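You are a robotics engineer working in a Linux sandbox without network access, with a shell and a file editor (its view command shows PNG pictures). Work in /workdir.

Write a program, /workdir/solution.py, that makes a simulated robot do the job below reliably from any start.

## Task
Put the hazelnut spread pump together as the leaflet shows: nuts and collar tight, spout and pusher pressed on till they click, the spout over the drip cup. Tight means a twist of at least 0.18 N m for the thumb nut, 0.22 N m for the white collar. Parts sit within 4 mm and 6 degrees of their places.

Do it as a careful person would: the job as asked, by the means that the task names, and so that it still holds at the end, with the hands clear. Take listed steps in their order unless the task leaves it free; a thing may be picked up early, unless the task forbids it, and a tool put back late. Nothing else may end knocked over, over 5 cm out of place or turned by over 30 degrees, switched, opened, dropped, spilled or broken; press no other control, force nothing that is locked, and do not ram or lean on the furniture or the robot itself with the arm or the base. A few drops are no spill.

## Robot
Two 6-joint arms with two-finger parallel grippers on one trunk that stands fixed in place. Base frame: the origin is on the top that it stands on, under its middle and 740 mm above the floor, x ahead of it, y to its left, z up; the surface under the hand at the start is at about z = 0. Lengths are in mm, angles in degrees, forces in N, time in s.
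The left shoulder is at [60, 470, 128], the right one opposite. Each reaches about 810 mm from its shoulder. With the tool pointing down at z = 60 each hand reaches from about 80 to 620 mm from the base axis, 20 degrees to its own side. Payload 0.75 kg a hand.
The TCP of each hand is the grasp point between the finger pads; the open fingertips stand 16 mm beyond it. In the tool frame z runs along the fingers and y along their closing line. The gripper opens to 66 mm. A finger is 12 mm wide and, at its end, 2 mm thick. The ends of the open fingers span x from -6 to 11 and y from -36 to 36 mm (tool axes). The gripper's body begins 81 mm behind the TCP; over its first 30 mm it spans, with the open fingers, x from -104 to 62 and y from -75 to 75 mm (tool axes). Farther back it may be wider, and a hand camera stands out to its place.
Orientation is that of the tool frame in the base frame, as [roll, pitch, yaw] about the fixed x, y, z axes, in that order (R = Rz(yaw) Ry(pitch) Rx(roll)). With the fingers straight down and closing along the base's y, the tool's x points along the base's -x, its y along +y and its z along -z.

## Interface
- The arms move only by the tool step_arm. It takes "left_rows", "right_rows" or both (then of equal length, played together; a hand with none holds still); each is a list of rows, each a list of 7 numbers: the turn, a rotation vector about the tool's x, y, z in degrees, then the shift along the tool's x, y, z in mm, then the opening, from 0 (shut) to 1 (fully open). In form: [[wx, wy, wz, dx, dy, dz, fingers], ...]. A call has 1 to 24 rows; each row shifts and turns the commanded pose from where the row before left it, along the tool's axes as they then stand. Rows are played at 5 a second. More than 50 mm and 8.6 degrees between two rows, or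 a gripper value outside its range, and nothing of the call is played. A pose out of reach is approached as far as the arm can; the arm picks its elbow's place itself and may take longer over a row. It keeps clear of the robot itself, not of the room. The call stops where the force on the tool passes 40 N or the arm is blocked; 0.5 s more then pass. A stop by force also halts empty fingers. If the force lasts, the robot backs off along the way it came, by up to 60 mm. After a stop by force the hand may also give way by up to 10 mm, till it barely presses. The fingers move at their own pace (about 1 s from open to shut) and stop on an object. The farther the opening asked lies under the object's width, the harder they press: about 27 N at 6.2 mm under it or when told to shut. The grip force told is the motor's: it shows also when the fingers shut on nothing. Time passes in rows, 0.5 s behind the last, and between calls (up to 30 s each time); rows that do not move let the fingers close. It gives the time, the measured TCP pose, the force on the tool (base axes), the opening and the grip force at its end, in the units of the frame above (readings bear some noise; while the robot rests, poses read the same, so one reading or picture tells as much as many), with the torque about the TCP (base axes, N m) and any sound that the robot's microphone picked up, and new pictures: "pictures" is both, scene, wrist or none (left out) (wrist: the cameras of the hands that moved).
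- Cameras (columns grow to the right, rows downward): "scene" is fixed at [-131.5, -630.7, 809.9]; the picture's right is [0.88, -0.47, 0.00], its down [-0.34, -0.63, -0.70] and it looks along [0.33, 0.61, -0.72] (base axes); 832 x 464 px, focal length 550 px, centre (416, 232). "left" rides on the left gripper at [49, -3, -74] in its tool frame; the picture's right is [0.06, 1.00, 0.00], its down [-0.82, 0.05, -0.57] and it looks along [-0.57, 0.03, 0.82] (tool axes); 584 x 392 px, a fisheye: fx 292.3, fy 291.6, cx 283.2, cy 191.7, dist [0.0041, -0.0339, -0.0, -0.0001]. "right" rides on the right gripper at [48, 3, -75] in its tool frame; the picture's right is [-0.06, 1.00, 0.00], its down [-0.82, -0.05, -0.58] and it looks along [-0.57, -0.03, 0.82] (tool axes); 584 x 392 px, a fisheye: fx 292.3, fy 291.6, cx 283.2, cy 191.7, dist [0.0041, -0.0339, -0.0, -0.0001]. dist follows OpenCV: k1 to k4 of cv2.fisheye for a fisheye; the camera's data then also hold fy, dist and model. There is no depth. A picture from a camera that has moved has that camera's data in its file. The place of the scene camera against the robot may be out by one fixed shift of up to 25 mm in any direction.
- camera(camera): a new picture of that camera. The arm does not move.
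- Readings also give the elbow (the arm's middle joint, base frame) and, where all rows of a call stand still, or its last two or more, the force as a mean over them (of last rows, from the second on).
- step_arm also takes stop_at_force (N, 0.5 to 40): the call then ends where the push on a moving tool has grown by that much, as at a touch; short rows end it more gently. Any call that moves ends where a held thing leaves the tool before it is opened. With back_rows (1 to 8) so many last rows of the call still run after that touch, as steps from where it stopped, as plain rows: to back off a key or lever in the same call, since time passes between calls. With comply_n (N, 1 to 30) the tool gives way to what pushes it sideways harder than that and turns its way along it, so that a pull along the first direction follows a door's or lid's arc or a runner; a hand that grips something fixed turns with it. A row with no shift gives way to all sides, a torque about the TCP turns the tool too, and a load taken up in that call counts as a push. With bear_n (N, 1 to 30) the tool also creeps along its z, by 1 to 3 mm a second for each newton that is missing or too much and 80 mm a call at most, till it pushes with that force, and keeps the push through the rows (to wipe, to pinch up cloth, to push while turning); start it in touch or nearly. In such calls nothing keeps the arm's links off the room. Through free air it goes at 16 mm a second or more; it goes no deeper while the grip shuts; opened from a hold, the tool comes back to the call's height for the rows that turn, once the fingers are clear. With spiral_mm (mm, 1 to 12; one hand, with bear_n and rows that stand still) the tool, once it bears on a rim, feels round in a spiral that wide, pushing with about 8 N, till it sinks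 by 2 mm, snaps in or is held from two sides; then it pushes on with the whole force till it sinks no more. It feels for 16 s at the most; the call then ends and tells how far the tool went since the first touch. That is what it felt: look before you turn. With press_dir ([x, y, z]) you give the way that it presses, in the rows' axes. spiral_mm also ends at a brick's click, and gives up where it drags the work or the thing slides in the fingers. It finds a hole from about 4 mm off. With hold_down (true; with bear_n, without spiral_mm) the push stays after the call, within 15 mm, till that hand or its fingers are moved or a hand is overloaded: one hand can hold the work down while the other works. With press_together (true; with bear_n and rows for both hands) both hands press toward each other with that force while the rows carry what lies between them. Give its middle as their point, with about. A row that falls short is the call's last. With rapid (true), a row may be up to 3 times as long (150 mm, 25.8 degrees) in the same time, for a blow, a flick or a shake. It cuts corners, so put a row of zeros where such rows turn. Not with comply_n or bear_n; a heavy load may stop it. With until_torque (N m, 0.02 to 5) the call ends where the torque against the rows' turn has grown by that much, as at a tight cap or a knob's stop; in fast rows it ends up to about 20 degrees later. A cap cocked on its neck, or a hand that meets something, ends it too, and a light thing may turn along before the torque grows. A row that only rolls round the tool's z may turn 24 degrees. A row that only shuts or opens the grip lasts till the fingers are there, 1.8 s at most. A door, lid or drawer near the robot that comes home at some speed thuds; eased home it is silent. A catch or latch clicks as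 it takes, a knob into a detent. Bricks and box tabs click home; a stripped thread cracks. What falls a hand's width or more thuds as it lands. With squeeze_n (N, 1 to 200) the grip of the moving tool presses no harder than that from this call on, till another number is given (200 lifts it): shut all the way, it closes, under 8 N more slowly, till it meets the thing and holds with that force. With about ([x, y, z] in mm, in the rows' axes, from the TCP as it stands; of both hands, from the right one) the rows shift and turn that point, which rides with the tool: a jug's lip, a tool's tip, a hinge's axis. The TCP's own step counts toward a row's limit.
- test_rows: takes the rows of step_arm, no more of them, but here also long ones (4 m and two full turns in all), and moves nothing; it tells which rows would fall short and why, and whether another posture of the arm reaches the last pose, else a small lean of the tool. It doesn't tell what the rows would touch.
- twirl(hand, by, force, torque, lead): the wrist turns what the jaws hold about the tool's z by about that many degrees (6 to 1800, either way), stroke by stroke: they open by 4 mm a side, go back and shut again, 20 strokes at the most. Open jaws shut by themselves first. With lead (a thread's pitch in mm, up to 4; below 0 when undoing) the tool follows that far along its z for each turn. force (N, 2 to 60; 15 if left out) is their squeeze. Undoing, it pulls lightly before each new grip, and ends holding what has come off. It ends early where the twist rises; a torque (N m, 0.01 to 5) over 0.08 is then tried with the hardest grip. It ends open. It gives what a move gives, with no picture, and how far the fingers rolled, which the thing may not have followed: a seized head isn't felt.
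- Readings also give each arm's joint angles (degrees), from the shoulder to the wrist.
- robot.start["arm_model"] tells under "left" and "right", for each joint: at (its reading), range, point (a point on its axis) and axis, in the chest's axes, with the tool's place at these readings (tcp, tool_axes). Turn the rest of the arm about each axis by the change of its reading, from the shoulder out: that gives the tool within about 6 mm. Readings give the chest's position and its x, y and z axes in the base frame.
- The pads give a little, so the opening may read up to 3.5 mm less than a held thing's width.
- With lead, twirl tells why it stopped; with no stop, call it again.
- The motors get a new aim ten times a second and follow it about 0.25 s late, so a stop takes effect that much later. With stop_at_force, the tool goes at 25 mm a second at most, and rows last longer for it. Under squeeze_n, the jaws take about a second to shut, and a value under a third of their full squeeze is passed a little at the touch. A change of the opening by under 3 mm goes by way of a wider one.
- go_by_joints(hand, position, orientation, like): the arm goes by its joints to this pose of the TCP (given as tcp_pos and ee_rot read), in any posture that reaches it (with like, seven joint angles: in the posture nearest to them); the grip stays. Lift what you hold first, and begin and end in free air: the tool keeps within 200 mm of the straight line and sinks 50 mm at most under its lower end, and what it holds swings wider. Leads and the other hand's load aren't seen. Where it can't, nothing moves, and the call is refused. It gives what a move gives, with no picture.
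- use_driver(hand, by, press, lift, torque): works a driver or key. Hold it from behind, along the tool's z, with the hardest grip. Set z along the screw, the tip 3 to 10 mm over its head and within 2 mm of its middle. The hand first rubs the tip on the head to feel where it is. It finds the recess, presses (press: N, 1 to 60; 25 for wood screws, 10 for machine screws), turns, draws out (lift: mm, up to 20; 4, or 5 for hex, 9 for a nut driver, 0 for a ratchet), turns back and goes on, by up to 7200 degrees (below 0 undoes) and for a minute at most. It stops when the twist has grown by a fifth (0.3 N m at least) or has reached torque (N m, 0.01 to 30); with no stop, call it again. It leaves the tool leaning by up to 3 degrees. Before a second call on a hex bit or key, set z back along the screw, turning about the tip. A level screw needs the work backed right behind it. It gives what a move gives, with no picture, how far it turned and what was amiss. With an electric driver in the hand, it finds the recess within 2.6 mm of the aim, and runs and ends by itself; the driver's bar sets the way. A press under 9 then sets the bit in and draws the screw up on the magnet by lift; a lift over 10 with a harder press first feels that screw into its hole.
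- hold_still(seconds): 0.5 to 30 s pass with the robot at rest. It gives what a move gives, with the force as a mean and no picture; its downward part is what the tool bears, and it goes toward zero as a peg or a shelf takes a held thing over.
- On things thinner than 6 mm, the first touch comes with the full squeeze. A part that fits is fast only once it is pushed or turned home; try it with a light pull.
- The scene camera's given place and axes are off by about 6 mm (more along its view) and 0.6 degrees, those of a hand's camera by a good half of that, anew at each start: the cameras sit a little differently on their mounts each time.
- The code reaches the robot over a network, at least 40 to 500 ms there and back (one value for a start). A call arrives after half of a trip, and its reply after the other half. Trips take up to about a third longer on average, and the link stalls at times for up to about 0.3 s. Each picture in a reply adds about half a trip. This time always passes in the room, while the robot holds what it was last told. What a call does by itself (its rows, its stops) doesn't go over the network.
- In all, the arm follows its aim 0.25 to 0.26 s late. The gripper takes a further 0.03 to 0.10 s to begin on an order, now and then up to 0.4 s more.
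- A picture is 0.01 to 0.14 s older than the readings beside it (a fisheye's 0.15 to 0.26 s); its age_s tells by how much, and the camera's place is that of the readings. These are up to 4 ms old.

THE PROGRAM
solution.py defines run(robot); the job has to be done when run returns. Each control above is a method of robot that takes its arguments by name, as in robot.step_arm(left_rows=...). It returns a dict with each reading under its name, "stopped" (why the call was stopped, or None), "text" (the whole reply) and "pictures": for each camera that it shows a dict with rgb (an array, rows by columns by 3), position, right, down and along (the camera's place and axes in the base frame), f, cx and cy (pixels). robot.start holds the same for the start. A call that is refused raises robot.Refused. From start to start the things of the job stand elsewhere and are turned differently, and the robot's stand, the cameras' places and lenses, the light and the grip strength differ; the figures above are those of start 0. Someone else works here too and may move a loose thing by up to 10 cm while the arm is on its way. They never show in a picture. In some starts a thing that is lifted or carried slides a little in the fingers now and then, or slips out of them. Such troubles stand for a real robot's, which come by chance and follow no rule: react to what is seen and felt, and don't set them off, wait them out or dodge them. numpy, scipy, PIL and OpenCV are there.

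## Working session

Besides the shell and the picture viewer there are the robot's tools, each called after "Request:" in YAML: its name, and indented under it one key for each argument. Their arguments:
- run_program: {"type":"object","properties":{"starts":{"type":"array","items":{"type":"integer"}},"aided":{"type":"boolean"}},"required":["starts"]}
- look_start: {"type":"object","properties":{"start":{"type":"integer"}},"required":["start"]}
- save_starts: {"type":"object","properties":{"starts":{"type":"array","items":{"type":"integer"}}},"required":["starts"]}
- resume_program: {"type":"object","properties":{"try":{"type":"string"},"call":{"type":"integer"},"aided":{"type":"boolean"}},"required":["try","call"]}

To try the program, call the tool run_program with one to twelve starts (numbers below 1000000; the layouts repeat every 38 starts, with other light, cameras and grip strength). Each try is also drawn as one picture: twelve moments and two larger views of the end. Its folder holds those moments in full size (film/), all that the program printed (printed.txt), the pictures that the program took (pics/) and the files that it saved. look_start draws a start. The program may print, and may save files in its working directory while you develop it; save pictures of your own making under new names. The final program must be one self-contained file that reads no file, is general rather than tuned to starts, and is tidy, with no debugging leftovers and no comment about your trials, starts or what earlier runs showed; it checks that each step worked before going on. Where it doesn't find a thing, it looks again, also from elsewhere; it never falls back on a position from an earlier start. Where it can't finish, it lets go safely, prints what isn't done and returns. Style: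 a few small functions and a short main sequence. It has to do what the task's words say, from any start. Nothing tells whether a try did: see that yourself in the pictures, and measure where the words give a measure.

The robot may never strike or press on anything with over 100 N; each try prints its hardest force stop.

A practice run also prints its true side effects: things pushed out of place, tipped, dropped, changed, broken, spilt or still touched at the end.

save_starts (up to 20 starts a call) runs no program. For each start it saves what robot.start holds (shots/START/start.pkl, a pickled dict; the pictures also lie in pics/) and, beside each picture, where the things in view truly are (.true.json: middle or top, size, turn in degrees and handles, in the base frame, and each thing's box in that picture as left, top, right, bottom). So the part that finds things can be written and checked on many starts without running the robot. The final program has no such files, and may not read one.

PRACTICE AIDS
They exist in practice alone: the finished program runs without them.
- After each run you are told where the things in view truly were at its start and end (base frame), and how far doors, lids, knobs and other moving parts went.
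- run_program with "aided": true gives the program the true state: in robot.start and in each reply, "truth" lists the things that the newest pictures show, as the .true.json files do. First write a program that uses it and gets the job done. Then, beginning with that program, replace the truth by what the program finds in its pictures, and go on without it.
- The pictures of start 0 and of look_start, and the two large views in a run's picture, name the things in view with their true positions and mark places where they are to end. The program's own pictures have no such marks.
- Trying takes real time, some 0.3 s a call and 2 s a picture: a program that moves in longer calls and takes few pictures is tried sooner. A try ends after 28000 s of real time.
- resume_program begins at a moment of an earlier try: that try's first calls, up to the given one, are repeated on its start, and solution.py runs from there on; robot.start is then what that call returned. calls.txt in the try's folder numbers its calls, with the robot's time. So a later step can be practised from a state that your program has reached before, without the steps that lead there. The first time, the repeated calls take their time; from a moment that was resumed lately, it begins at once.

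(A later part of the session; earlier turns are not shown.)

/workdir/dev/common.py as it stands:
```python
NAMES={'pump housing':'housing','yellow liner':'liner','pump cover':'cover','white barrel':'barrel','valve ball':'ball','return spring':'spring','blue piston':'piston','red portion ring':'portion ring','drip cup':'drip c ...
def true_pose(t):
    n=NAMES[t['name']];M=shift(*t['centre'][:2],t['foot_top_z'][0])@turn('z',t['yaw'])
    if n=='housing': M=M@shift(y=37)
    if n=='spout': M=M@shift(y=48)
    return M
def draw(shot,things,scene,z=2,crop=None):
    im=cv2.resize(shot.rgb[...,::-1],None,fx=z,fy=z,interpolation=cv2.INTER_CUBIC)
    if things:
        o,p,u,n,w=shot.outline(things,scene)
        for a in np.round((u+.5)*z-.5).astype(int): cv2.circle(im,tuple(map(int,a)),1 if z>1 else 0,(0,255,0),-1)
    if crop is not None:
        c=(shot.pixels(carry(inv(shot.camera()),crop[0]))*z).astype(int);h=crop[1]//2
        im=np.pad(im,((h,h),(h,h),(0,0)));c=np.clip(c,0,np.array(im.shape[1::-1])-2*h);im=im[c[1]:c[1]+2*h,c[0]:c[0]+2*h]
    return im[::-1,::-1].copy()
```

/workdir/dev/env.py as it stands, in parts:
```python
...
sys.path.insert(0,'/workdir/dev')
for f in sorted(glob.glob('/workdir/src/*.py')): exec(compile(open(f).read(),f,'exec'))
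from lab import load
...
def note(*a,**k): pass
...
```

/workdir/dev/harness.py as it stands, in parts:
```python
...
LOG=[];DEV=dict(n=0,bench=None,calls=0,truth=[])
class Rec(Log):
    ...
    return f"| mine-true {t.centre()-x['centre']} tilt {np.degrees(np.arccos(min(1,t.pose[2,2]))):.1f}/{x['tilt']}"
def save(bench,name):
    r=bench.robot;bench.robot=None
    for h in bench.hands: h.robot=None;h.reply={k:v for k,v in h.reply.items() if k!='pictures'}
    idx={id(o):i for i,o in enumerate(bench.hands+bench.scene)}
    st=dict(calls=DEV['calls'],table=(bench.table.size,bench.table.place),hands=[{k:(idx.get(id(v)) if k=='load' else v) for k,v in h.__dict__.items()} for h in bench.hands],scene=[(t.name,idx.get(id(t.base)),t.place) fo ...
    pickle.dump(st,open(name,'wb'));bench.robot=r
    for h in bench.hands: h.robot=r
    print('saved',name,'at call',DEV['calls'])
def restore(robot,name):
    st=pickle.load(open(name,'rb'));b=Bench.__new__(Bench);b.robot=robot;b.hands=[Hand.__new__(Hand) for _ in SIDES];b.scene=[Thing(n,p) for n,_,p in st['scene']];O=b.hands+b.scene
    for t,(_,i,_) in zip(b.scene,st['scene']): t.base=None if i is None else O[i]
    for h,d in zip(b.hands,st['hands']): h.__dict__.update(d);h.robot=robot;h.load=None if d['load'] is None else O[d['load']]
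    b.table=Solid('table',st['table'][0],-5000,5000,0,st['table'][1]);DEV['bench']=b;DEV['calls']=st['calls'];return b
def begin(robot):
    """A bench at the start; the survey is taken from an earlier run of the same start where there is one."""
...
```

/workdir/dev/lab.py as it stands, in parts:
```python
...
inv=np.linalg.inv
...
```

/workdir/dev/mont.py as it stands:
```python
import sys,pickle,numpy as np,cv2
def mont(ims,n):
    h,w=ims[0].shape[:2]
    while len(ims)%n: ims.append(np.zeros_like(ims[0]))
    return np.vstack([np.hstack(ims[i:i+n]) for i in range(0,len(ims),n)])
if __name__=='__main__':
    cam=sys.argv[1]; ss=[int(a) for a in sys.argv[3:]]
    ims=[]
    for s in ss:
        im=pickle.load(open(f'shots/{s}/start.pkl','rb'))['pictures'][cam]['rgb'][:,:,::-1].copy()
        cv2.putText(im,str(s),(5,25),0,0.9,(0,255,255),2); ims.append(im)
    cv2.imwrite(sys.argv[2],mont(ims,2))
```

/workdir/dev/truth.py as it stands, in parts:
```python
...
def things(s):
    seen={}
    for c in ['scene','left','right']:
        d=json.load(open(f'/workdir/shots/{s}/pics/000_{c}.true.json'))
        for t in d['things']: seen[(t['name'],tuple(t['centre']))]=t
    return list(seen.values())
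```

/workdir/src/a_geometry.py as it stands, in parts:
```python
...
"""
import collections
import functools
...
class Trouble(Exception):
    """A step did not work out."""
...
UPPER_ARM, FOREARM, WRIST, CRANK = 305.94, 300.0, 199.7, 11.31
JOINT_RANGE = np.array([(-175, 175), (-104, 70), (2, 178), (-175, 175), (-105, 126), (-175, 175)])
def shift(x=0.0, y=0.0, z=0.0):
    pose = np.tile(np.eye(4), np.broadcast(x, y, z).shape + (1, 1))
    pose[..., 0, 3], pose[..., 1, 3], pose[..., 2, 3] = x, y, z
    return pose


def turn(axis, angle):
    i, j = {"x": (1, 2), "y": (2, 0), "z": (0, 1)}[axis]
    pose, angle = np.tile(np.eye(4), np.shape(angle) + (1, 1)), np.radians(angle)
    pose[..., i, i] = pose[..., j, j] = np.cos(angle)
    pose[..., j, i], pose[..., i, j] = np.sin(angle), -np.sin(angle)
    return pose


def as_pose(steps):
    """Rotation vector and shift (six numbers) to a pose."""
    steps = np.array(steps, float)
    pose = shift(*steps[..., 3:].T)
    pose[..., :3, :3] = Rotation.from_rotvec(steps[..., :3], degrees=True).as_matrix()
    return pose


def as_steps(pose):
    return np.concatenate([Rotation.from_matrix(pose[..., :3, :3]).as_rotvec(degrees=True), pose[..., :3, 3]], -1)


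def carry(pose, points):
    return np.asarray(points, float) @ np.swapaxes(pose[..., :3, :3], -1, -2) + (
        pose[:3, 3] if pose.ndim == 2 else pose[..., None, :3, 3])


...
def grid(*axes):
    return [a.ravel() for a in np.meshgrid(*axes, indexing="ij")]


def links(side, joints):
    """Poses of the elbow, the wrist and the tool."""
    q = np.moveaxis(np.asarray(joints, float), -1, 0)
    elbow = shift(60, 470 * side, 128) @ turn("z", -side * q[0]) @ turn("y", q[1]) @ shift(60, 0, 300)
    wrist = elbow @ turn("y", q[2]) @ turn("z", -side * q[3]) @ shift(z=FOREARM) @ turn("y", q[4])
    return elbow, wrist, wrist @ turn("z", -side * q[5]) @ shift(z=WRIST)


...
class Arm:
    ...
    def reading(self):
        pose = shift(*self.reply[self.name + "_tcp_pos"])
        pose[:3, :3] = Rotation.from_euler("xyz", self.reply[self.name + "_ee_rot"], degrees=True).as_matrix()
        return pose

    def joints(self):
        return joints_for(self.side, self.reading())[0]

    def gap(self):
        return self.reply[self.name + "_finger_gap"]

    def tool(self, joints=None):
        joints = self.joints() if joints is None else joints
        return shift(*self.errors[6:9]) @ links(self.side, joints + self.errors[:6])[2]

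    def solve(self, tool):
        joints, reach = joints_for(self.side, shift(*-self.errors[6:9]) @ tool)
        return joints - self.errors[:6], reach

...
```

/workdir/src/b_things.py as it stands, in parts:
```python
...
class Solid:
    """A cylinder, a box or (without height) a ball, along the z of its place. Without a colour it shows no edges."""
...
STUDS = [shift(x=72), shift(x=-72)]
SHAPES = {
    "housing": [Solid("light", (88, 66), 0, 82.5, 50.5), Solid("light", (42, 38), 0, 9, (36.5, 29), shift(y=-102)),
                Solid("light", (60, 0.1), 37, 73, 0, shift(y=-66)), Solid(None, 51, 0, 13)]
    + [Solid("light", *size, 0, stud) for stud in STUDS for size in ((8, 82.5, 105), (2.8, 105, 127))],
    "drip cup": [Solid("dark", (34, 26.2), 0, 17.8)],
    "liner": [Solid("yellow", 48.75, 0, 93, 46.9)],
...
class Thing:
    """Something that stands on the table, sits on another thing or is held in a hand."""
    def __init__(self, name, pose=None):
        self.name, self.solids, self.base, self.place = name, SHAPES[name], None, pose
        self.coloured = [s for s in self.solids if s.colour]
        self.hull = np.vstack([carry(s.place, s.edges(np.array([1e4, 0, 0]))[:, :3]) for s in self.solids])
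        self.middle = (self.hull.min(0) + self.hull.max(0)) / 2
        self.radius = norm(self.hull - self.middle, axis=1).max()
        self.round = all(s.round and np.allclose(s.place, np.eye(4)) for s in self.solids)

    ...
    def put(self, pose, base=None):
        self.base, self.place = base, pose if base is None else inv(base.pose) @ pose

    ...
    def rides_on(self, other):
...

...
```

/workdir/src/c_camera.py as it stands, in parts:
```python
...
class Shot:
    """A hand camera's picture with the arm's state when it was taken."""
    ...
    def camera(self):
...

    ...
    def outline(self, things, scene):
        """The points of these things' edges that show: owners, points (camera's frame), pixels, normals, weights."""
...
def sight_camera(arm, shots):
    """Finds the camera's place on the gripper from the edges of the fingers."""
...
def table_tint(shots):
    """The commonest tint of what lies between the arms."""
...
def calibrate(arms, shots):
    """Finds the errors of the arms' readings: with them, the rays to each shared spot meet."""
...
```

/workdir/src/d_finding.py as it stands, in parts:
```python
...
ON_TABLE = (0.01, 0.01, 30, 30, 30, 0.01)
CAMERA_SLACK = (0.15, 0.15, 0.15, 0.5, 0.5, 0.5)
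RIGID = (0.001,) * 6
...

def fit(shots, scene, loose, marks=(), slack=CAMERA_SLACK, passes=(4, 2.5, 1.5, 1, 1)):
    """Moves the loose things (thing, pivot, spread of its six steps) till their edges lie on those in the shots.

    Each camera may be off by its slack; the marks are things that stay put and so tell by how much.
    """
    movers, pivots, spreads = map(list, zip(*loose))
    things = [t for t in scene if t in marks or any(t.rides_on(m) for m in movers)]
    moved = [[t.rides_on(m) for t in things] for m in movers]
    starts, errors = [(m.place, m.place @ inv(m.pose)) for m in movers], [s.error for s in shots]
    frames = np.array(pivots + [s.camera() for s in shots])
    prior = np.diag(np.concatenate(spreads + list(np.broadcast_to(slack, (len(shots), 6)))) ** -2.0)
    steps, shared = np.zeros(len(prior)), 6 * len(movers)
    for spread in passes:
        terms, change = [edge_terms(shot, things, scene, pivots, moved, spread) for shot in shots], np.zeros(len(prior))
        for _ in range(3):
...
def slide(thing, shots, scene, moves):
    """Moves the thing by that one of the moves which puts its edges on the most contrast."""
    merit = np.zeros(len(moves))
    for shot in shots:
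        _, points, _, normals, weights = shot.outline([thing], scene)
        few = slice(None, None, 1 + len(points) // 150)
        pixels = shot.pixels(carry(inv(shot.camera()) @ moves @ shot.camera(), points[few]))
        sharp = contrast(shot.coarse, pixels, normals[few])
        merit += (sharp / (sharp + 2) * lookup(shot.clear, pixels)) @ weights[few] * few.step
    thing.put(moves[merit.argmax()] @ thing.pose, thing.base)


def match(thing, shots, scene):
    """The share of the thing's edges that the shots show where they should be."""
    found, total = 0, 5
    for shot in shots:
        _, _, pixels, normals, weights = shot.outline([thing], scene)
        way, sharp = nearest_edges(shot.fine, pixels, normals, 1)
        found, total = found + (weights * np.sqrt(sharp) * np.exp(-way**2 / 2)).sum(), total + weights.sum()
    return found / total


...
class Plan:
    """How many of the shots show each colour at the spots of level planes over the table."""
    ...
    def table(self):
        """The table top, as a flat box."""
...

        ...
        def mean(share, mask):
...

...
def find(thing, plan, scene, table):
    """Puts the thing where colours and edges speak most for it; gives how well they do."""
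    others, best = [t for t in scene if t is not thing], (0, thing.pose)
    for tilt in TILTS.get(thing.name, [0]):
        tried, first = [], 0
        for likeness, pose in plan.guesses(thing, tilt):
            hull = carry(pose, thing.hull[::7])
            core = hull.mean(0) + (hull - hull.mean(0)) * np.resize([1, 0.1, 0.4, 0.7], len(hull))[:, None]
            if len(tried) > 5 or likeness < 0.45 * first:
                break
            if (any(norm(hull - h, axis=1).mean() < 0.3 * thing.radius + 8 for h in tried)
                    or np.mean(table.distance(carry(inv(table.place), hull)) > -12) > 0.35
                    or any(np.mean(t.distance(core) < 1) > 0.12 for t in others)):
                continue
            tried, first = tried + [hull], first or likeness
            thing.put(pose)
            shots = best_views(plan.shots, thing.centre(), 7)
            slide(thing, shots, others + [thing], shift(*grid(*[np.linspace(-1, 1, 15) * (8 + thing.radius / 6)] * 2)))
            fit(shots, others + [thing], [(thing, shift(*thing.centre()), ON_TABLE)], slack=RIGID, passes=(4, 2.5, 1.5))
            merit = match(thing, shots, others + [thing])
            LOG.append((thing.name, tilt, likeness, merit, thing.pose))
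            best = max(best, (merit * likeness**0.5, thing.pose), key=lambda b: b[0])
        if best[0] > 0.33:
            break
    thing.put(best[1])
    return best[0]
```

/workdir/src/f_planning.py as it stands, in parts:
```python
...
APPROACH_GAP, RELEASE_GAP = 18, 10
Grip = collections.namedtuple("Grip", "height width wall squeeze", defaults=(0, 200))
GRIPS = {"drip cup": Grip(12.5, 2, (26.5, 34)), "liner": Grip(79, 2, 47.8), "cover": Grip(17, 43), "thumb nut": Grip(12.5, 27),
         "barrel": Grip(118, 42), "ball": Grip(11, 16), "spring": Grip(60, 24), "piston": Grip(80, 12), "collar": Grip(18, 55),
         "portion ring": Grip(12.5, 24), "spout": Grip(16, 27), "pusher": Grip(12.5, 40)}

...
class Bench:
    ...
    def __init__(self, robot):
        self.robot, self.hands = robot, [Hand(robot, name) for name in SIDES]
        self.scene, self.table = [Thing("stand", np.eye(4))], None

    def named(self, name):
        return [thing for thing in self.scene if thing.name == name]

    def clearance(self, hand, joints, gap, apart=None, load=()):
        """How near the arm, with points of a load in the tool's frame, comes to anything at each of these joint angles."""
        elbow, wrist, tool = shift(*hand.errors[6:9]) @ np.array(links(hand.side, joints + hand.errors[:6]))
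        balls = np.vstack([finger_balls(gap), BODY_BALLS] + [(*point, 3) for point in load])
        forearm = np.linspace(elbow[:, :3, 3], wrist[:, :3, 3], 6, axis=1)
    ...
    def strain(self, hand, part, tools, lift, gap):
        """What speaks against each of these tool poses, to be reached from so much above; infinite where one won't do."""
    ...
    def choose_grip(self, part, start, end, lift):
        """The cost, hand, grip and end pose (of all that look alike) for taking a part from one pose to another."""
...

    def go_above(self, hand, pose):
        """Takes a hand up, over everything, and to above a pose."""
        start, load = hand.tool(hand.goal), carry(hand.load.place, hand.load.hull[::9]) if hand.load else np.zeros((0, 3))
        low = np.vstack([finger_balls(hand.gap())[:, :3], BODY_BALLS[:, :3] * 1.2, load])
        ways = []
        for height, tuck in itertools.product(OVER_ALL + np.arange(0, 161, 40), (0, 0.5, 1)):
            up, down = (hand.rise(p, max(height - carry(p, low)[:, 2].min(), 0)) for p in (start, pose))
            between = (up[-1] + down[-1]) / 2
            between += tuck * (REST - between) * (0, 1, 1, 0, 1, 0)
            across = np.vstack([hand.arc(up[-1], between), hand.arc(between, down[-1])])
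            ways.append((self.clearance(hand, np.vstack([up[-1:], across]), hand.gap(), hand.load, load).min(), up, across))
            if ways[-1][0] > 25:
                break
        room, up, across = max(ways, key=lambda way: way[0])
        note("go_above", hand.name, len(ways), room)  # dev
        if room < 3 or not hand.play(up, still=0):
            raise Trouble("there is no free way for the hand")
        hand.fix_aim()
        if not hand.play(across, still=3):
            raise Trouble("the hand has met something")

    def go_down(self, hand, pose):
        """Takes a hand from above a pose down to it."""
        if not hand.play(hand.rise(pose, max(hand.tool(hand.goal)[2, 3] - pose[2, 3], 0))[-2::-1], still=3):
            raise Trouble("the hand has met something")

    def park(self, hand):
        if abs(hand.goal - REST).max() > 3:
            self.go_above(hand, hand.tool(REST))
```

```bash
cd /workdir; cp -r src dev/src_v1; cat > src/e_hand.py <<'EOF'
# ---------------------------------------------------------------- moving a hand

WIDEST, FARTHEST, OVER_ALL = 66, 592, 165
REST = np.array([15.0, -25, 95, 5, 120, -45])
GRIP_POINT = shift(1, 0, 8)
BODY_BALLS = np.array([(0, y, -98, 26) for y in (-60, -30, 0, 30, 60)] + [(x, 0, -106, 28) for x in (-40, -62, -84)]
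                      + [(48, 0, -86, 24), (0, 0, -135, 48), (0, 0, -185, 48)])


def raised(pose, height):
    return shift(z=height) @ pose


def blend(start, end, count):
    """Poses on the straight way from one pose to another."""
    share = np.arange(1, count + 1)[:, None] / count
    poses = start @ as_pose(share * as_steps(inv(start) @ end) * (1, 1, 1, 0, 0, 0))
    poses[:, :3, 3] += share * (end[:3, 3] - start[:3, 3])
    return poses


def rows_needed(start, end, pace):
    steps = as_steps(inv(start) @ end)
    return max(norm(steps[:3]) / 8, norm(steps[3:]) / pace)


def finger_balls(gap):
    """Balls (x, y, z and radius in the tool's frame) along the outer edges of the fingers."""
    back, across, side = grid([0, 9, 20, 33, 47, 60, 73], [0, 0.5, 1], [1, -1])
    x = (1 - across) * (-2.4 - 0.36 * back) + across * (7.5 + 0.28 * back)
    return np.c_[x, side * (gap / 2 + 1.3 + 0.43 * back), 15.7 - back, back / 9]


class Hand(Arm):
    """An arm that moves. It is sent to a goal (joint angles) plus a bias that makes up for the joints' give."""

    def __init__(self, robot, name):
        super().__init__(name, robot.start)
        self.robot, self.other, self.load, self.opening, self.bias = robot, self, None, WIDEST, np.zeros(6)
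        self.take_up()

    @property
    def pose(self):
        return self.tool()

    def meant(self):
        return self.tool(self.goal)

    def lag(self):
        """How far the hand is above its goal; each further mm is a push of about one newton."""
        return self.pose[2, 3] - self.meant()[2, 3]

    def twist(self):
        """The torque against a right-hand turn about the upright, as the last joint feels it."""
        along = self.reading()[:3, 2]
        return np.dot(self.reply[self.name + "_ft_torque"], along) / along[2]

    def call(self, control, **arguments):
        self.reply = self.other.reply = getattr(self.robot, control)(**arguments)

    def take_up(self):
        """Goes on from where the robot itself has left the arm."""
        self.goal, self.bias = self.joints(), np.zeros(6)
        self.aim = links(self.side, self.goal)[2]

    def fix_aim(self):
        """Gives the arm its commanded pose outright, as rows only change it. To be done in free air."""
        aim = links(self.side, self.goal)[2]
        angles = Rotation.from_matrix(aim[:3, :3]).as_euler("xyz", degrees=True)
        with contextlib.suppress(self.robot.Refused):
            self.call("go_by_joints", hand=self.name, position=aim[:3, 3].tolist(), orientation=angles.tolist(),
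                      like=self.reply[self.name + "_joint angles"])
            self.aim, self.bias = aim, np.zeros(6)

    def play(self, path=(), still=2, **options):
        """Takes the joints along a path; tells whether it got to the end or was stopped by the torque asked for."""
        rows = []
        for self.goal in path:
            aim = links(self.side, self.goal + self.bias)[2]
            for pose in blend(self.aim, aim, int(rows_needed(self.aim, aim, 48) / 1.03) + 1):
                rows.append([*as_steps(inv(self.aim) @ pose).tolist(), self.opening / WIDEST])
                self.aim = pose
        rows += [[0, 0, 0, 0, 0, 0, self.opening / WIDEST]] * still
        for first in range(0, len(rows), 24):
            self.call("step_arm", **{self.name + "_rows": rows[first:first + 24]}, **options)
            if why := self.reply["stopped"]:
                self.take_up()
                self.other.fix_aim()
                if "torque" not in why:
                    raise Trouble(why)
                return False
        return True

    def move(self, pose, pace=30, **options):
        start = self.meant()
        return self.play(self.solve(blend(start, pose, int(rows_needed(start, pose, pace)) + 1))[0], **options)

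    def arc(self, start, end):
        """A path on which all joints turn evenly."""
        rough = self.tool(np.linspace(start, end, 9))
        count = max(sum(rows_needed(a, b, 40) for a, b in zip(rough, rough[1:])), abs(end - start).max() / 7)
        return np.linspace(start, end, int(count * 1.1) + 2)[1:]

    def rise(self, pose, height, pace=30):
        """A path straight up from a pose, drawn in toward the shoulder where it would be out of reach."""
        poses = raised(pose, np.linspace(0, height, int(height / pace) + 2))
        wrist = poses[:, :3, 3] - WRIST * poses[:, :3, 2] - self.shoulder
        inward = np.minimum(np.sqrt((FARTHEST + 5) ** 2 - wrist[:, 2] ** 2) / norm(wrist[:, :2], axis=1) - 1, 0)
        poses[:, :2, 3] += wrist[:, :2] * inward[:, None]
        return np.clip(self.solve(poses)[0], *(JOINT_RANGE + (2, -2)).T)

    def lift(self, height):
        self.play(self.rise(self.meant(), height + max(self.lag(), 0), 12)[1:], still=3)

    def grip(self, opening, squeeze=200):
        self.opening = min(opening, WIDEST)
        self.play(still=2, squeeze_n=squeeze)

    def nudge(self, pose, drop, gain=0.0):
        """Goes to a pose's place and turn, but only so much down; with a gain, makes up for the joints' sideways error."""
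        self.bias = np.clip(self.bias - gain * (self.joints() - self.solve(raised(self.meant(), self.lag()))[0]), -3, 3)
        self.move(raised(pose, self.meant()[2, 3] - drop - pose[2, 3]), pace=4)

    def settle(self, pose, tips=GRIP_POINT[None, :3, 3], near=0.5):
        """Comes down to a pose in steps, till the tips (points in the tool's frame) are there."""
        for count in range(16):
            miss = carry(self.pose, tips) - carry(pose, tips)
            aside, above = norm(miss[:, :2], axis=1).max(), miss[:, 2].mean()
            if aside < near * (1 + count / 10) and -3 < above < 1.2:
                return note("settled", count, aside, above, self.lag())  # dev
                return
            if above <= -3:
                self.lift(24 - above)
            else:
                self.nudge(pose, max(0.5 * above, above - 9, 0) + 0.4 * (above > 1), 0.7 if count else 0)
        if aside > 3 * near or abs(above) > 4:
            raise Trouble("the hand does not come to rest at its place")

    def look(self):
        return Shot(self, self.robot.camera(camera=self.name)["pictures"][self.name])
EOF
sed -i 's/^import collections$/import collections\nimport contextlib/' src/a_geometry.py
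python3 - <<'EOF'
p='/workdir/src/f_planning.py';s=open(p).read()
s=s.replace('''        self.scene, self.table = [Thing("stand", np.eye(4))], None
''','''        self.hands[0].other, self.hands[1].other = self.hands[::-1]
        self.scene, self.table = [Thing("stand", np.eye(4))], None
''')
s=s.replace('''        return [thing for thing in self.scene if thing.name == name]
''','''        return [thing for thing in self.scene if thing.name == name]

    @property
    def housing(self):
        return self.named("housing")[0]
''')
a=s.index('    def go_above')
s=s[:a]+'''    def go_above(self, hand, pose):
        """Takes a hand up, over everything, and to above a pose; the other hand makes room."""
        if hand.other.goal[0] > REST[0] + 3 or abs(hand.other.goal - REST).max() > 3:
            self.park(hand.other)
        self.travel(hand, pose)

    def travel(self, hand, pose):
        load = carry(hand.load.place, hand.load.hull[::9]) if hand.load else np.zeros((0, 3))
        low, ways = np.vstack([finger_balls(hand.gap())[:, :3], BODY_BALLS[:, :3] * 1.2, load]), []
        for height, tuck in itertools.product(OVER_ALL + np.arange(0, 161, 40), (0, 0.5, 1)):
            up, down = (hand.rise(p, max(height - carry(p, low)[:, 2].min(), 0)) for p in (hand.meant(), pose))
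            between = (up[-1] + down[-1]) / 2
            between += tuck * (REST - between) * (0, 1, 1, 0, 1, 0)
            across = np.vstack([hand.arc(up[-1], between), hand.arc(between, down[-1])])
            ways.append((self.clearance(hand, np.vstack([up[-1:], across]), hand.gap(), hand.load, load).min(), up, across))
            if ways[-1][0] > 30:
                break
        room, up, across = max(ways, key=lambda way: way[0])
        if room < 25: note("travel", hand.name, len(ways), room)  # dev
        if room < 3:
            raise Trouble("there is no free way for the hand")
        hand.play(up[1:], still=0)
        hand.fix_aim()
        hand.play(across, still=3)

    def go_down(self, hand, pose):
        """Takes a hand from above a pose down to it."""
        hand.play(hand.rise(pose, max(hand.meant()[2, 3] - pose[2, 3], 0))[-2::-1], still=3)

    def park(self, hand):
        self.travel(hand, hand.tool(REST))
        hand.play(hand.arc(hand.goal, REST))
'''
s=s.replace("if hand.other.goal[0] > REST[0] + 3 or abs(hand.other.goal - REST).max() > 3:","if abs(hand.other.goal - REST).max() > 1:")
open(p,'w').write(s)
EOF
cd dev; OMP_NUM_THREADS=1 python3 - <<'EOF'
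import sys
sys.argv=['x']
exec(open('env.py').read().replace("sorted(glob.glob('/workdir/src/*.py'))","sorted(glob.glob('/workdir/src/[a-g]*.py'))"))
B=np.vstack([finger_balls(66),BODY_BALLS])
for q in SURVEY:
    T=links(1,q)[2];P=carry(T,B[:,:3]);print(q,T[:3,3].round(),(P[:,2]-B[:,3]).min().round())
EOF
```

```text
[ 15. -25.  95.   5. 120. -45.] [225. 410. 332.] 310.0
[ 20.  -5.  75. -10.  90. -90.] [432. 372. 350.] 323.0
[  25.    5.   65.  -20.  120. -110.] [384. 384. 337.] 314.0
[  45.  -10.   80.  -15.  100. -110.] [323. 279. 346.] 328.0
[  65.    5.   70.  -30.   95. -110.] [321. 146. 328.] 313.0
[ 72. -10.  80. -20. 110. -55.] [209. 219. 347.] 325.0
[ 80. -20.  90.   0. 115.  20.] [ 98. 255. 334.] 317.0
[ 50.   5.  65.  20. 115.  40.] [235. 165. 336.] 313.0
[ 15.  10.  60.  30. 120.  60.] [376. 296. 341.] 321.0
[ 30. -10.  85.  25. 115.  25.] [245. 275. 331.] 306.0
[ 40. -20.  90.   0. 110. -45.] [241. 319. 333.] 318.0
[ 20. -10.  80.   5. 120. -45.] [294. 369. 340.] 319.0
[ 15. -20.  90.  -5. 115. -20.] [275. 429. 335.] 317.0
```

```bash
cd /workdir; python3 - <<'EOF'
p='/workdir/src/d_finding.py';s=open(p).read()
s=s.replace("shot.outline([thing], scene)\n        few","shot.outline([t for t in scene if t.rides_on(thing)], scene)\n        few")
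s=s.replace('''def match(thing, shots, scene):
    """The share of the thing's edges that the shots show where they should be."""
    found, total = 0, 5
    for shot in shots:
        _, _, pixels, normals, weights = shot.outline([thing], scene)''','''def match(thing, shots, scene, trust=0):
    """The share of the thing's edges that the shots show where they should be; with trust, few edges tell little."""
    found, total = trust / 2, trust + 5
    for shot in shots:
        _, _, pixels, normals, weights = shot.outline([t for t in scene if t.rides_on(thing)], scene)''')
s=s.replace('''    others, best = [t for t in scene if t is not thing], (0, thing.pose)''','''    others, best = [t for t in scene if not t.rides_on(thing)], (0, thing.pose)''')
s=s.replace("others + [thing]","scene").replace("            LOG.append((thing.name, tilt, likeness, merit, thing.pose))\n","            LOG.append((thing.name, tilt, likeness, merit, thing.pose))  # dev\n")
s=s.replace("def fit(shots, scene, loose, marks=(), slack=CAMERA_SLACK,","def fit(shots, scene, loose, slack=RIGID,")
s=s.replace('''    """Moves the loose things (thing, pivot, spread of its six steps) till their edges lie on those in the shots.

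    Each camera may be off by its slack; the marks are things that stay put and so tell by how much.
    """''','''    """Moves the loose things (thing, pivot, spread of its six steps) till their edges lie on those in the shots."""''')
s=s.replace("if t in marks or any(","if any(").replace(", slack=RIGID, passes=(4, 2.5, 1.5))",", passes=(4, 2.5, 1.5))")
s=s.replace("CAMERA_SLACK = (0.15, 0.15, 0.15, 0.5, 0.5, 0.5)","CAMERA_SLACK = (0.04, 0.04, 0.04, 0.2, 0.2, 0.2)")
open(p,'w').write(s)
p='/workdir/src/b_things.py';s=open(p).read()
s=s.replace("self.name, self.solids, self.base, self.place = name, SHAPES[name], None, pose","self.name, self.solids, self.base, self.place, self.seat = name, SHAPES[name], None, pose, None")
open(p,'w').write(s)
EOF
cat > src/g_looking.py <<'EOF'
# ---------------------------------------------------------------- keeping track of things

SURVEY = np.array([REST, (20, -5, 75, -10, 90, -90), (25, 5, 65, -20, 120, -110), (45, -10, 80, -15, 100, -110),
                   (65, 5, 70, -30, 95, -110), (72, -10, 80, -20, 110, -55), (80, -20, 90, 0, 115, 20), (50, 5, 65, 20, 115, 40),
                   (15, 10, 60, 30, 120, 60), (30, -10, 85, 25, 115, 25), (40, -20, 90, 0, 110, -45), (20, -10, 80, 5, 120, -45),
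                   (15, -20, 90, -5, 115, -20)])
EASIEST_FIRST = ["housing", "leaflet", "liner", "block", "cover", "barrel", "collar", "drip cup", "pusher", "portion ring",
                 "thumb nut", "thumb nut", "piston", "spout", "spring"]
BALL_REST = shift(93, 0, 27)
IN_HAND, IN_VIEW, AS_BEFORE = (2, 4, 3, 3, 0.8, 3), (0.25, 0.25, 1, 3, 3, 1.5), (0.05, 0.05, 0.1, 0.4, 0.4, 0.3)
PLAY = collections.defaultdict(lambda: (0.5, 0.5, 0.01, 0.6, 0.6, 0.7), {
    "drip cup": (1, 1, 2, 1.5, 1.5, 1), "cover": (0.15, 0.15, 0.4, 0.6, 0.6, 0.3), "barrel": (0.2, 0.2, 0.01, 0.6, 0.6, 0.5),
    "piston": (2.5, 2.5, 0.01, 1, 1, 1.5), "spout": (2, 2, 4, 1, 1, 1.5), "pusher": (2, 2, 0.01, 1, 1, 1.5)})
SEEN = 0.27


def look_over_table(bench):
    """Pictures of the whole table, by one empty hand after the other."""
    shots = []
    for hand in [hand for hand in bench.hands if not hand.load]:
        hand.opening = WIDEST
        for joints in SURVEY:
            hand.play(hand.arc(hand.goal, joints), still=4)
            shots.append(hand.look())
        hand.play(hand.arc(hand.goal, REST))
    return shots


def survey(bench):
    """Calibrates the arms and finds all things."""
    for hand in bench.hands:
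        hand.play(np.vstack([hand.arc(hand.goal, drawn_in := np.r_[hand.goal[0], REST[1:]]), hand.arc(drawn_in, REST)]))
        hand.fix_aim()
    shots = look_over_table(bench)
    for hand in bench.hands:
        sight_camera(hand, [shot for shot in shots if shot.arm is hand])
    calibrate(bench.hands, shots)
    for hand in bench.hands:
        hand.table_tint = table_tint([shot for shot in shots if shot.arm is hand])
    plan = Plan(shots)
    bench.table = plan.table()
    for name in EASIEST_FIRST:
        bench.scene.append(thing := Thing(name, shift(z=-1000)))
        merit = find(thing, plan, bench.scene, bench.table)
        note(name, round(merit, 2), thing.pose[:3, 3], thing.pose[2, 2])  # dev
    bench.scene.append(ball := Thing("ball"))
    ball.base, ball.place = bench.named("block")[0], BALL_REST


def upright(pose):
    """That pose, standing flat on the table."""
    return shift(*pose[:2, 3]) @ turn("z", np.degrees(np.arctan2(pose[1, 0], pose[0, 0])))


def sideways(reach):
    return shift(*grid(*[np.linspace(-reach, reach, 17)] * 2))


def check_on_table(bench, hand, part):
    """Finds a part anew close to where it was, and waits till it keeps still."""
    thing = part.base or part
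    for _ in range(5):
        before, shot = thing.centre(), hand.look()
        slide(thing, [shot], bench.scene, sideways(8))
        fit([shot], bench.scene, [(thing, shift(*thing.centre()), ON_TABLE)])
        merit = match(thing, [shot], bench.scene)
        note("  on table", merit, thing.centre() - before, shot=shot, things=[part])  # dev
        if merit < SEEN:
            break
        if norm(thing.centre() - before) < 3:
            return
        hand.call("hold_still", seconds=1)
    raise Trouble(f"the {part.name} is not where it was")


def check_load(bench, hand):
    """Finds how the load sits in the fingers; gives the picture."""
    part, shot, pivot = hand.load, hand.look(), hand.pose @ GRIP_POINT
    before = part.place  # dev
    steps = grid([0], np.arange(-6, 6.1, 2), [0], np.arange(-4, 4.1), [0], np.arange(-4, 8.1))
    slide(part, [shot], bench.scene, pivot @ as_pose(np.transpose(steps)) @ inv(pivot))
    fit([shot], bench.scene, [(part, pivot, IN_HAND)])
    merit = match(part, [shot], bench.scene)
    note("  load", merit, hand.gap(), as_steps(inv(GRIP_POINT) @ part.place @ inv(before) @ GRIP_POINT), shot=shot, things=[part])  # dev
    if not hand.holds() or merit < 0.2:
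        raise Trouble(f"the {part.name} does not sit in the fingers")
    return shot


def measure_pump(bench, shots):
    """Finds the pump, and each part within its play, as these shots have it: so the arm's remaining errors drop out."""
    housing, parts = bench.housing, [t for t in bench.scene if t.base is bench.housing]
    before = housing.pose  # dev
    housing.put(upright(housing.pose))
    for part in parts:
        part.place = part.seat
    slide(housing, shots, bench.scene, sideways(6))
    pivots = [(part, part.pose @ shift(z=110 * (part.name == "barrel")), PLAY[part.name]) for part in parts]
    fit(shots, bench.scene, [(housing, housing.pose @ shift(z=100), IN_VIEW)] + pivots, CAMERA_SLACK)
    merit = match(housing, shots, bench.scene)
    for shot in shots: note("  pump", merit, as_steps(inv(before) @ housing.pose), shot=shot, things=[housing] + parts)  # dev
    if merit < SEEN:
        raise Trouble("the pump is not where it was")


def view_pump(bench, hand, tool):
    """Measures the pump with the empty hand, from either side of a tool pose over it."""
    for height in range(25, 200, 20):
        views = np.array([hand.rise(tool @ shift(y=y), height)[-1] for y in (0, 35, -35)])
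        if bench.clearance(hand, views, WIDEST).min() > 15:
            break
    hand.opening, shots = WIDEST, []
    bench.go_above(hand, hand.tool(views[0]))
    bench.go_down(hand, hand.tool(views[0]))
    for joints in views[1:]:
        hand.play(hand.arc(hand.goal, joints), still=4)
        shots.append(hand.look())
    measure_pump(bench, shots)
EOF
cat > src/h_handling.py <<'EOF'
# ---------------------------------------------------------------- handling parts

def take(bench, hand, part, grip):
    """Grips a part where it is and lifts it."""
    _, width, _, squeeze = GRIPS[part.name]
    hand.opening = min(width + APPROACH_GAP, WIDEST)
    bench.go_above(hand, raised(part.pose @ grip, 45))
    check_on_table(bench, hand, part)
    bench.go_down(hand, raised(part.pose @ grip, 45))
    check_on_table(bench, hand, part)
    hand.settle(part.pose @ grip, near=0.9)
    check_on_table(bench, hand, part)
    hand.grip(0, squeeze)
    aside = (inv(grip) @ inv(part.pose) @ hand.pose)[1, 3]
    part.put(shift(*hand.pose[:3, 1] * aside) @ part.pose, hand)
    hand.load = part
    hand.lift(50)
    check_load(bench, hand)


def feel_round(hand, radius, swing):
    """Rubs the load round in a circle, and turns it to and fro by the swing."""
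    centre, middle, angles = hand.meant(), hand.load.pose[:3, 3], np.arange(0, 361, 30)
    swings = shift(*middle) @ turn("z", swing * np.sin(np.radians(3 * angles))) @ shift(*-middle)
    circle = turn("z", angles) @ shift(radius) @ turn("z", -angles) @ swings @ centre
    hand.play(hand.solve(np.array([*circle, centre]))[0])


def lower(hand, target, entry, end):
    """Lowers the load, which enters at one height over the target and rests at another; it feels for the way in."""
    part = hand.load
    tool, tips = target @ inv(part.place), carry(part.place @ np.array(STUDS if part.name == "cover" else [np.eye(4)]), [(0, 0, 0)])[:, 0]
    hand.settle(raised(tool, entry + 5), tips, near=0.4)
    radii, stall = [2, 3, 4, 5], 0
    while (height := part.pose[2, 3] - target[2, 3]) > end - 3:
        note("    lower", height, stall, hand.lag(), (carry(hand.pose, tips) - carry(tool, tips))[:, :2].ravel(), hand.reply[hand.name + "_ft_force"])  # dev
        drop, feeling = 2 if height > entry - 4 or height < end + 8 or stall > 1.5 else 5, stall > 4
        if not feeling:
            hand.nudge(tool, drop, 0.5 * (height > entry + 2))
        elif height < end + 3:
            return
        elif radii:
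            feel_round(hand, radii.pop(0), 1.5 * (len(tips) > 1))
        else:
            raise Trouble(f"the {part.name} does not go in")
        sunk = height + target[2, 3] - part.pose[2, 3]
        if feeling and sunk > 2:
            tool, stall = raised(hand.pose, tool[2, 3] - hand.pose[2, 3]), 0
        elif not feeling and height < entry + 2.5:
            stall = max(stall + drop - sunk - 0.1 * sunk, 0)


def let_go(hand, base):
    part, hand.load = hand.load, None
    part.put(part.pose, base)
    hand.grip(hand.gap() + RELEASE_GAP)
    hand.lift(45)


def plan_strokes(bench, part):
    """The hand, and its tool poses in the part's frame, for the best strokes about the part's axis."""
    best, turns = (0, None, None), np.arange(0, -720, -5)
    for hand, lean in itertools.product(bench.hands, range(0, 43, 6)):
        grips = turn("z", turns) @ shift(z=GRIPS[part.name].height + lean / 20) @ turn("y", 180 - lean) @ shift(z=-GRIP_POINT[2, 3])
        tools = bench.housing.pose @ part.seat @ grips
        fine = np.isfinite(bench.strain(hand, part, tools, 25, GRIPS[part.name].width + RELEASE_GAP))
        fine[1:] &= abs(np.diff(hand.solve(tools)[0], axis=0)).max(1) < 15
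        for run in np.split(np.arange(len(turns)), np.flatnonzero(~fine)):
            run = run[2:-1]
            run = run[max(len(run) - 49, 0) // 2:][:49]
            if (merit := len(run) / (1 + (lean > 0) + lean / 20)) > best[0] and len(run) > 8:
                best = merit, hand, grips[run]
    if not best[0]:
        raise Trouble(f"no hand can turn the {part.name}")
    return best[1:]


def tighten(hand, path, idle, tight):
    """Turns on slowly till the twist is well over what is asked for; tells whether it got there."""
    twists = [0]
    for joints in path[1:12]:
        hand.play([joints], still=3)
        twists.append(hand.twist() - idle)
        if twists[-1] > 1.6 * tight or twists[-1] < max(twists) - 0.08:
            break
    note("  tighten", np.round(twists, 2).tolist(), idle, hand.gap())  # dev
    return np.mean(sorted(twists)[-2:]) > 1.25 * tight


def screw(bench, part, pitch, tight):
    """Turns a part down its thread, stroke by stroke, and tightens it."""
    hand, grips = plan_strokes(bench, part)
    width, home, leaning = GRIPS[part.name].width, SEATS[part.name], grips[0, 2, 2] > -0.999
    stroke, idles, meets = 5 * (len(grips) - 1), [], False
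    note("strokes", hand.name, stroke, np.degrees(np.arccos(-grips[0, 2, 2])), hand.solve(part.pose @ grips[[0, -1]])[0])  # dev

    def tools():
        return shift(*part.pose[:3, 3]) @ upright(bench.housing.pose @ part.seat) @ shift(*[0] * 3) @ grips if False else \
            shift(*(part.pose - bench.housing.pose @ part.seat)[:3, 3]) @ bench.housing.pose @ part.seat @ grips

    hand.opening = min(width + RELEASE_GAP, WIDEST)
    bench.go_above(hand, raised(tools()[0], 25))
    bench.go_down(hand, raised(tools()[0], 25))
    for count in range(int(500 * (part.seat[2, 3] - home) / pitch / stroke) + 8):
        if leaning or count % 3 == 0 or meets:
            measure_pump(bench, [hand.look()])
        hand.settle(tools()[0], near=0.6)
        hand.grip(0)
        if abs(hand.gap() - width) > 3:
            raise Trouble(f"the fingers have missed the {part.name}")
        path, before = hand.solve(raised(tools(), hand.meant()[2, 3] - tools()[0, 2, 3]))[0], hand.pose
        if meets and tighten(hand, path, np.median(idles or [0.05]), tight):
            hand.grip(width + RELEASE_GAP)
            hand.lift(45)
            return hand
        meets = not hand.play(path[abs(path - hand.goal).sum(1).argmin() + 1:], until_torque=0.1)
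        idles += [] if meets else [hand.twist()]
        done = norm((tools() - hand.pose)[:, :3, :3], axis=(1, 2)).argmin()
        note("  stroke", count, 5 * done, meets, hand.twist(), (hand.pose - tools()[done])[:3, 3], hand.reply[hand.name + "_ft_force"], hand.gap())  # dev
        part.place = part.seat = raised(part.seat, max(-pitch * 5 * done / 360, home - part.seat[2, 3]))
        hand.grip(width + RELEASE_GAP)
        if leaning or meets:
            hand.lift(25)
        if meets:
            hand.fix_aim()
        hand.play(hand.solve(raised(tools(), hand.meant()[2, 3] - tools()[done, 2, 3])[done::-1])[0], still=3)
    raise Trouble(f"the {part.name} does not get tight")
EOF
cat > src/i_job.py <<'EOF'
# ---------------------------------------------------------------- the job

Step = collections.namedtuple("Step", "name onto spot entry end")
SEATS = {"drip cup": 7, "liner": 13.5, "cover": 107, "thumb nut": 113, "barrel": 23, "ball": 30, "spring": 32, "piston": 102,
         "collar": 121, "portion ring": 149, "spout": 178, "pusher": 203}
THREADS = {"thumb nut": (1, 0.18), "collar": (3, 0.22)}
STEPS = [Step("drip cup", "housing", (0, -102), 2, 0), Step("liner", "housing", (0, 0), 69, 0), Step("cover", "housing", (0, 0), 20, 0),
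         Step("thumb nut", "housing", (72, 0), 14, 6), Step("thumb nut", "housing", (-72, 0), 14, 6),
         Step("barrel", "cover", (0, 0), 108, 0), Step("ball", "barrel", (0, 0), 119, 120), Step("spring", "barrel", (0, 0), 113, 68),
         Step("piston", "barrel", (0, 0), 43, 0), Step("collar", "piston", (0, 0), 49, 10), Step("portion ring", "piston", (0, 0), 45, 0),
         Step("spout", "piston", (0, 0), 16, 0), Step("pusher", "spout", (0, 0), 12, 0)]


def target_of(bench, step, seat):
    """The seat in the pump, shifted with the top of the part that it goes onto."""
    onto, pose = bench.named(step.onto)[0], bench.housing.pose @ seat
    if onto is bench.housing:
        return pose
    top = (0, 0, onto.hull[:, 2].max())
    return shift(*(carry(onto.pose, top) - carry(bench.housing.pose @ onto.seat, top))[:2]) @ pose


def fetch(bench, step, part):
    """Takes a part in that grip which also suits its seat; gives the seat as it is turned for that grip."""
    seat = shift(*step.spot, SEATS[step.name])
    cost, hand, grip, end = bench.choose_grip(part, part.pose, raised(bench.housing.pose @ seat, step.end), step.entry - step.end + 25)
    seat = raised(inv(bench.housing.pose) @ end, -step.end)
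    seat[:3, 3] = (*step.spot, SEATS[step.name])
    note("==", step.name, cost, hand.name, hand.solve(part.pose @ grip), hand.solve(end @ grip), "lean", np.degrees(np.arcsin(-grip[2, 0])))  # dev
    view_pump(bench, hand, raised(end, step.entry - step.end) @ grip)
    take(bench, hand, part, grip)
    return seat


def insert(bench, step, part, seat):
    """Brings the held part into its seat and lets it go there."""
    hand, housing = part.base, bench.housing
    over = raised(target_of(bench, step, seat), step.entry + 25)
    bench.go_above(hand, over @ inv(part.place))
    bench.go_down(hand, over @ inv(part.place))
    shot = check_load(bench, hand)
    before = housing.pose  # dev
    fit([shot], bench.scene, [(housing, housing.pose @ shift(z=100), AS_BEFORE)], passes=(2.5, 1.5, 1))
    merit = match(housing, [shot], bench.scene, trust=30)
    note("  over", merit, as_steps(inv(before) @ housing.pose), shot=shot, things=[t for t in bench.scene if t.rides_on(housing)] + [part])  # dev
    if merit < SEEN:
        raise Trouble("the pump is not where it was")
    lower(hand, target_of(bench, step, seat), step.entry, step.end)
    check_load(bench, hand)
    return hand
EOF
python3 - <<'EOF'
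p='/workdir/src/e_hand.py';s=open(p).read()
s=s.replace('''    def call(self''','''    def holds(self):
        return self.load is not None and -2 < self.gap() - self.load.grip.width < 4

    def call(self''').replace("self.load.grip.width","GRIPS[self.load.name].width")
open(p,'w').write(s)
p='/workdir/src/h_handling.py';s=open(p).read()
a=s.index("        return shift(*part.pose[:3, 3]) @ upright");b=s.index("shift(*(part.pose - bench")
s=s[:a]+"        return "+s[b:]
open(p,'w').write(s)
p='/workdir/src/f_planning.py';s=open(p).read()
s=s.replace('Grip(12.5, 2, (26.5, 34)), "liner": Grip(79, 2, 47.8)','Grip(12.5, 2.4, (26.5, 34)), "liner": Grip(79, 2.6, 47.8)').replace('"thumb nut": Grip(12.5, 27)','"thumb nut": Grip(12.5, 26.3)').replace('Grip(18, 55)','Grip(18, 54)').replace('"pusher": Grip(12.5, 40)','"pusher": Grip(14, 40)')
open(p,'w').write(s)
p='/workdir/dev/harness.py';s=open(p).read()
s=s.replace("for h in bench.hands: h.robot=None;h.reply=","for h in bench.hands: h.robot=h.other=None;h.reply=").replace("(t.name,idx.get(id(t.base)),t.place) for t in bench.scene])","(t.name,idx.get(id(t.base)),t.place) for t in bench.scene],seats=[t.seat for t in bench.scene],extra=extra)").replace("def save(bench,name):","def save(bench,name,**extra):")
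s=s.replace("    for h in bench.hands: h.robot=r\n","    for h in bench.hands: h.robot=r\n    bench.hands[0].other,bench.hands[1].other=bench.hands[::-1]\n")
s=s.replace("    b.table=Solid('table',st","    b.hands[0].other,b.hands[1].other=b.hands[::-1];b.extra=st.get('extra')\n    for t,x in zip(b.scene,st.get('seats',[])): t.seat=x\n    if b.named('ball')[0].base is None: b.named('ball')[0].put(b.named('ball')[0].pose,b.named('block')[0])\n    b.table=Solid('table',st")
open(p,'w').write(s)
EOF
cat >> dev/probe.py <<'EOF'
def do(b,i,release=True):
    step=STEPS[i];part=[t for t in b.named(step.name) if t.base is not b.housing][0]
    seat=fetch(b,step,part);hand=insert(b,step,part,seat)
    if not release: return hand,part,seat
    let_go(hand,b.housing);part.seat=raised(seat,step.end if step.name in THREADS else 0)
    measure_pump(b,[hand.look()])
    if step.name in THREADS:
        save(b,f'on{i}.pkl');hand=screw(b,part,*THREADS[step.name]);part.seat=seat;measure_pump(b,[hand.look()])
    save(b,f'step{i}.pkl')
EOF
cat > solution.py <<'EOF'
exec(open('/workdir/dev/harness.py').read())
exec(open('/workdir/dev/probe.py').read())
def run(robot):
    robot=Rec(robot);b=begin(robot)
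    for i in range(9): do(b,i)
EOF
```

```text
(no output)
```

Request:
run_program:
  starts: [0]
  aided: true

```text
start 0: the program crashed; ended at 156 s after 106 calls; force stops 0; side effects: sp pot is still touched; picture: runs/026_start0/film.png
truly, at the start (base frame, mm): pump housing middle [352.0, 30.0, 64.0], turned -84.0 degrees; yellow liner middle [389.0, 216.0, 47.0], turned 101.0 degrees; pump cover middle [110.0, 141.0, 12.0], turned 17.0 degrees; white barrel middle [154.0, 4.0, 61.0], turned -124.0 degrees; valve ball middle [326.0, -314.0, 35.0], turned -96.0 degrees; return spring middle [254.0, -417.0, 35.0], turned 163.0 degrees; blue piston middle [153.0, -173.0, 46.0], turned 83.0 degrees; red portion ring middle [-21.0, -202.0, 8.0], turned -115.0 degrees; drip cup middle [341.0, 355.0, 9.0], turned 121.0 degrees; thumb nut middle [211.0, 311.0, 8.0], turned -92.0 degrees; thumb nut middle [125.0, 263.0, 8.0], turned -43.0 degrees; white collar middle [159.0, -344.0, 14.0], turned 118.0 degrees; steel spout middle [531.0, -95.0, 18.0], turned 166.0 degrees; brown pusher middle [165.0, -243.0, 11.0], turned -156.0 degrees; draining block middle [336.0, -221.0, 14.0], turned -96.0 degrees; pump leaflet middle [589.0, 315.0, 133.0], turned -90.0 degrees
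truly, at the end (base frame, mm): pump housing middle [352.0, 30.0, 64.0], turned -84.0 degrees; yellow liner middle [390.0, 34.0, 133.0], turned 72.0 degrees; pump cover middle [110.0, 141.0, 12.0], turned 17.0 degrees; white barrel middle [154.0, 4.0, 61.0], turned -124.0 degrees; valve ball middle [326.0, -314.0, 35.0], turned -96.0 degrees; return spring middle [254.0, -417.0, 35.0], turned 163.0 degrees; blue piston middle [153.0, -173.0, 46.0], turned 83.0 degrees; red portion ring middle [-21.0, -202.0, 8.0], turned -115.0 degrees; drip cup middle [288.0, 25.0, 16.0], turned 96.0 degrees; thumb nut middle [211.0, 311.0, 8.0], turned -92.0 degrees; thumb nut middle [125.0, 263.0, 8.0], turned -43.0 degrees; white collar middle [159.0, -344.0, 14.0], turned 118.0 degrees; steel spout middle [531.0, -95.0, 18.0], turned 166.0 degrees; brown pusher middle [165.0, -243.0, 11.0], turned -156.0 degrees; draining block middle [336.0, -221.0, 14.0], turned -96.0 degrees; pump leaflet middle [589.0, 315.0, 133.0], turned -90.0 degrees
. ] | rel: mine [  -1.9 -100.3   17.2] tilt 0.5 true [  -1.7 -101.2   16. ] tilt 0 yaw -180.0 z [7.0, 25.0]
[69] <12>   pump 0.62 [-0.3  0.  -0.4  0.5 -0.3 -0. ] | rel: mine [  -1.9 -100.3   17.2] tilt 0.5 true [  -1.7 -101.2   16. ] tilt 0 yaw -180.0 z [7.0, 25.0]
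[73] <13>   on table 0.55 [-0.3  0.6  0. ] | mine-true [ 3.7 -4.4 -0.5] tilt 0.0/0
[75] <14>   on table 0.57 [ 0.2 -0.1  0. ] | mine-true [ 3.9 -4.4 -0.5] tilt 0.0/0
[79] settled 4 0.75 0.83 -0.6
[80] <15>   on table 0.54 [-0.2 -0.1  0. ] | mine-true [ 3.7 -4.5 -0.5] tilt 0.0/0
[83] <16>   load 0.47 2.9 [-0.  -0.2  0.3 -2.7  0.5  1.4] | mine-true [ 4.3 -4.  -2.6] tilt 2.1/2
[88] <17>   load 0.48 3.0 [ 0.1  0.  -0.  -0.1  0.2 -0.8] | rel: mine [  1.6   0.9 126.6] tilt 3.2 true [  1.9   0.  128. ] tilt 3 yaw 157.0 z [79.0, 178.0]
[88] <18>   over 0.64 [ 0.   0.  -0.  -0.2 -0.   0. ] | rel: mine [  1.7   1.  126.6] tilt 3.2 true [  1.9   0.  128. ] tilt 3 yaw 157.0 z [79.0, 178.0]
[94] settled 6 0.41 0.2 -13.15
[94]     lower 74.2 0 -13.15 [-0.1 -0.4] [11.1, -15.1, 2.8]
[95]     lower 72.12 0 -13.48 [1.  1.1] [7.1, -9.8, 0.4]
[96]     lower 71.31 0 -12.27 [0.5 0.8] [9.9, -14.2, 2.9]
[97]     lower 68.34 0 -13.25 [0.6 0.4] [8.7, -14.2, 2.8]
[98]     lower 65.51 0 -14.07 [0.2 0.7] [10.5, -15.4, 3.4]
[99]     lower 65.23 1.69 -12.44 [0.4 0. ] [9.2, -13.4, 2.8]
[100]     lower 64.63 3.03 -11.05 [0.1 0. ] [8.5, -13.1, 2.7]
[101]     lower 61.94 2.06 -11.66 [-0.1  0.4] [8.9, -14.3, 2.7]
[102]     lower 62.05 4.19 -9.72 [ 0.4 -0.5] [9.2, -12.6, 2.6]
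[103]     lower 63.29 4.19 -8.5 [ 0.4 -0.6] [3.1, -4.6, -1.1]
[104]     lower 65.29 4.19 -6.67 [ 0.8 -1.1] [6.8, -10.8, 3.3]
[105]     lower 68.71 4.19 -3.34 [ 0.7 -1. ] [6.4, -8.1, 2.7]
[106]     lower 70.85 4.19 -1.31 [ 2.5 -0.1] [5.4, -6.9, 3.4]
Traceback (most recent call last):
  File "solution.py", line 5, in run
    for i in range(9): do(b,i)
                       ~~^^^^^
  File "<string>", line 49, in do
  File "/workdir/src/i_job.py", line 48, in insert
    lower(hand, target_of(bench, step, seat), step.entry, step.end)
    ~~~~~^^^^^^^^^^^^^^^^^^^^^^^^^^^^^^^^^^^^^^^^^^^^^^^^^^^^^^^^^^
  File "/workdir/src/h_handling.py", line 45, in lower
    raise Trouble(f"the {part.name} does not go in")
<run_path>.Trouble: the liner does not go in
```

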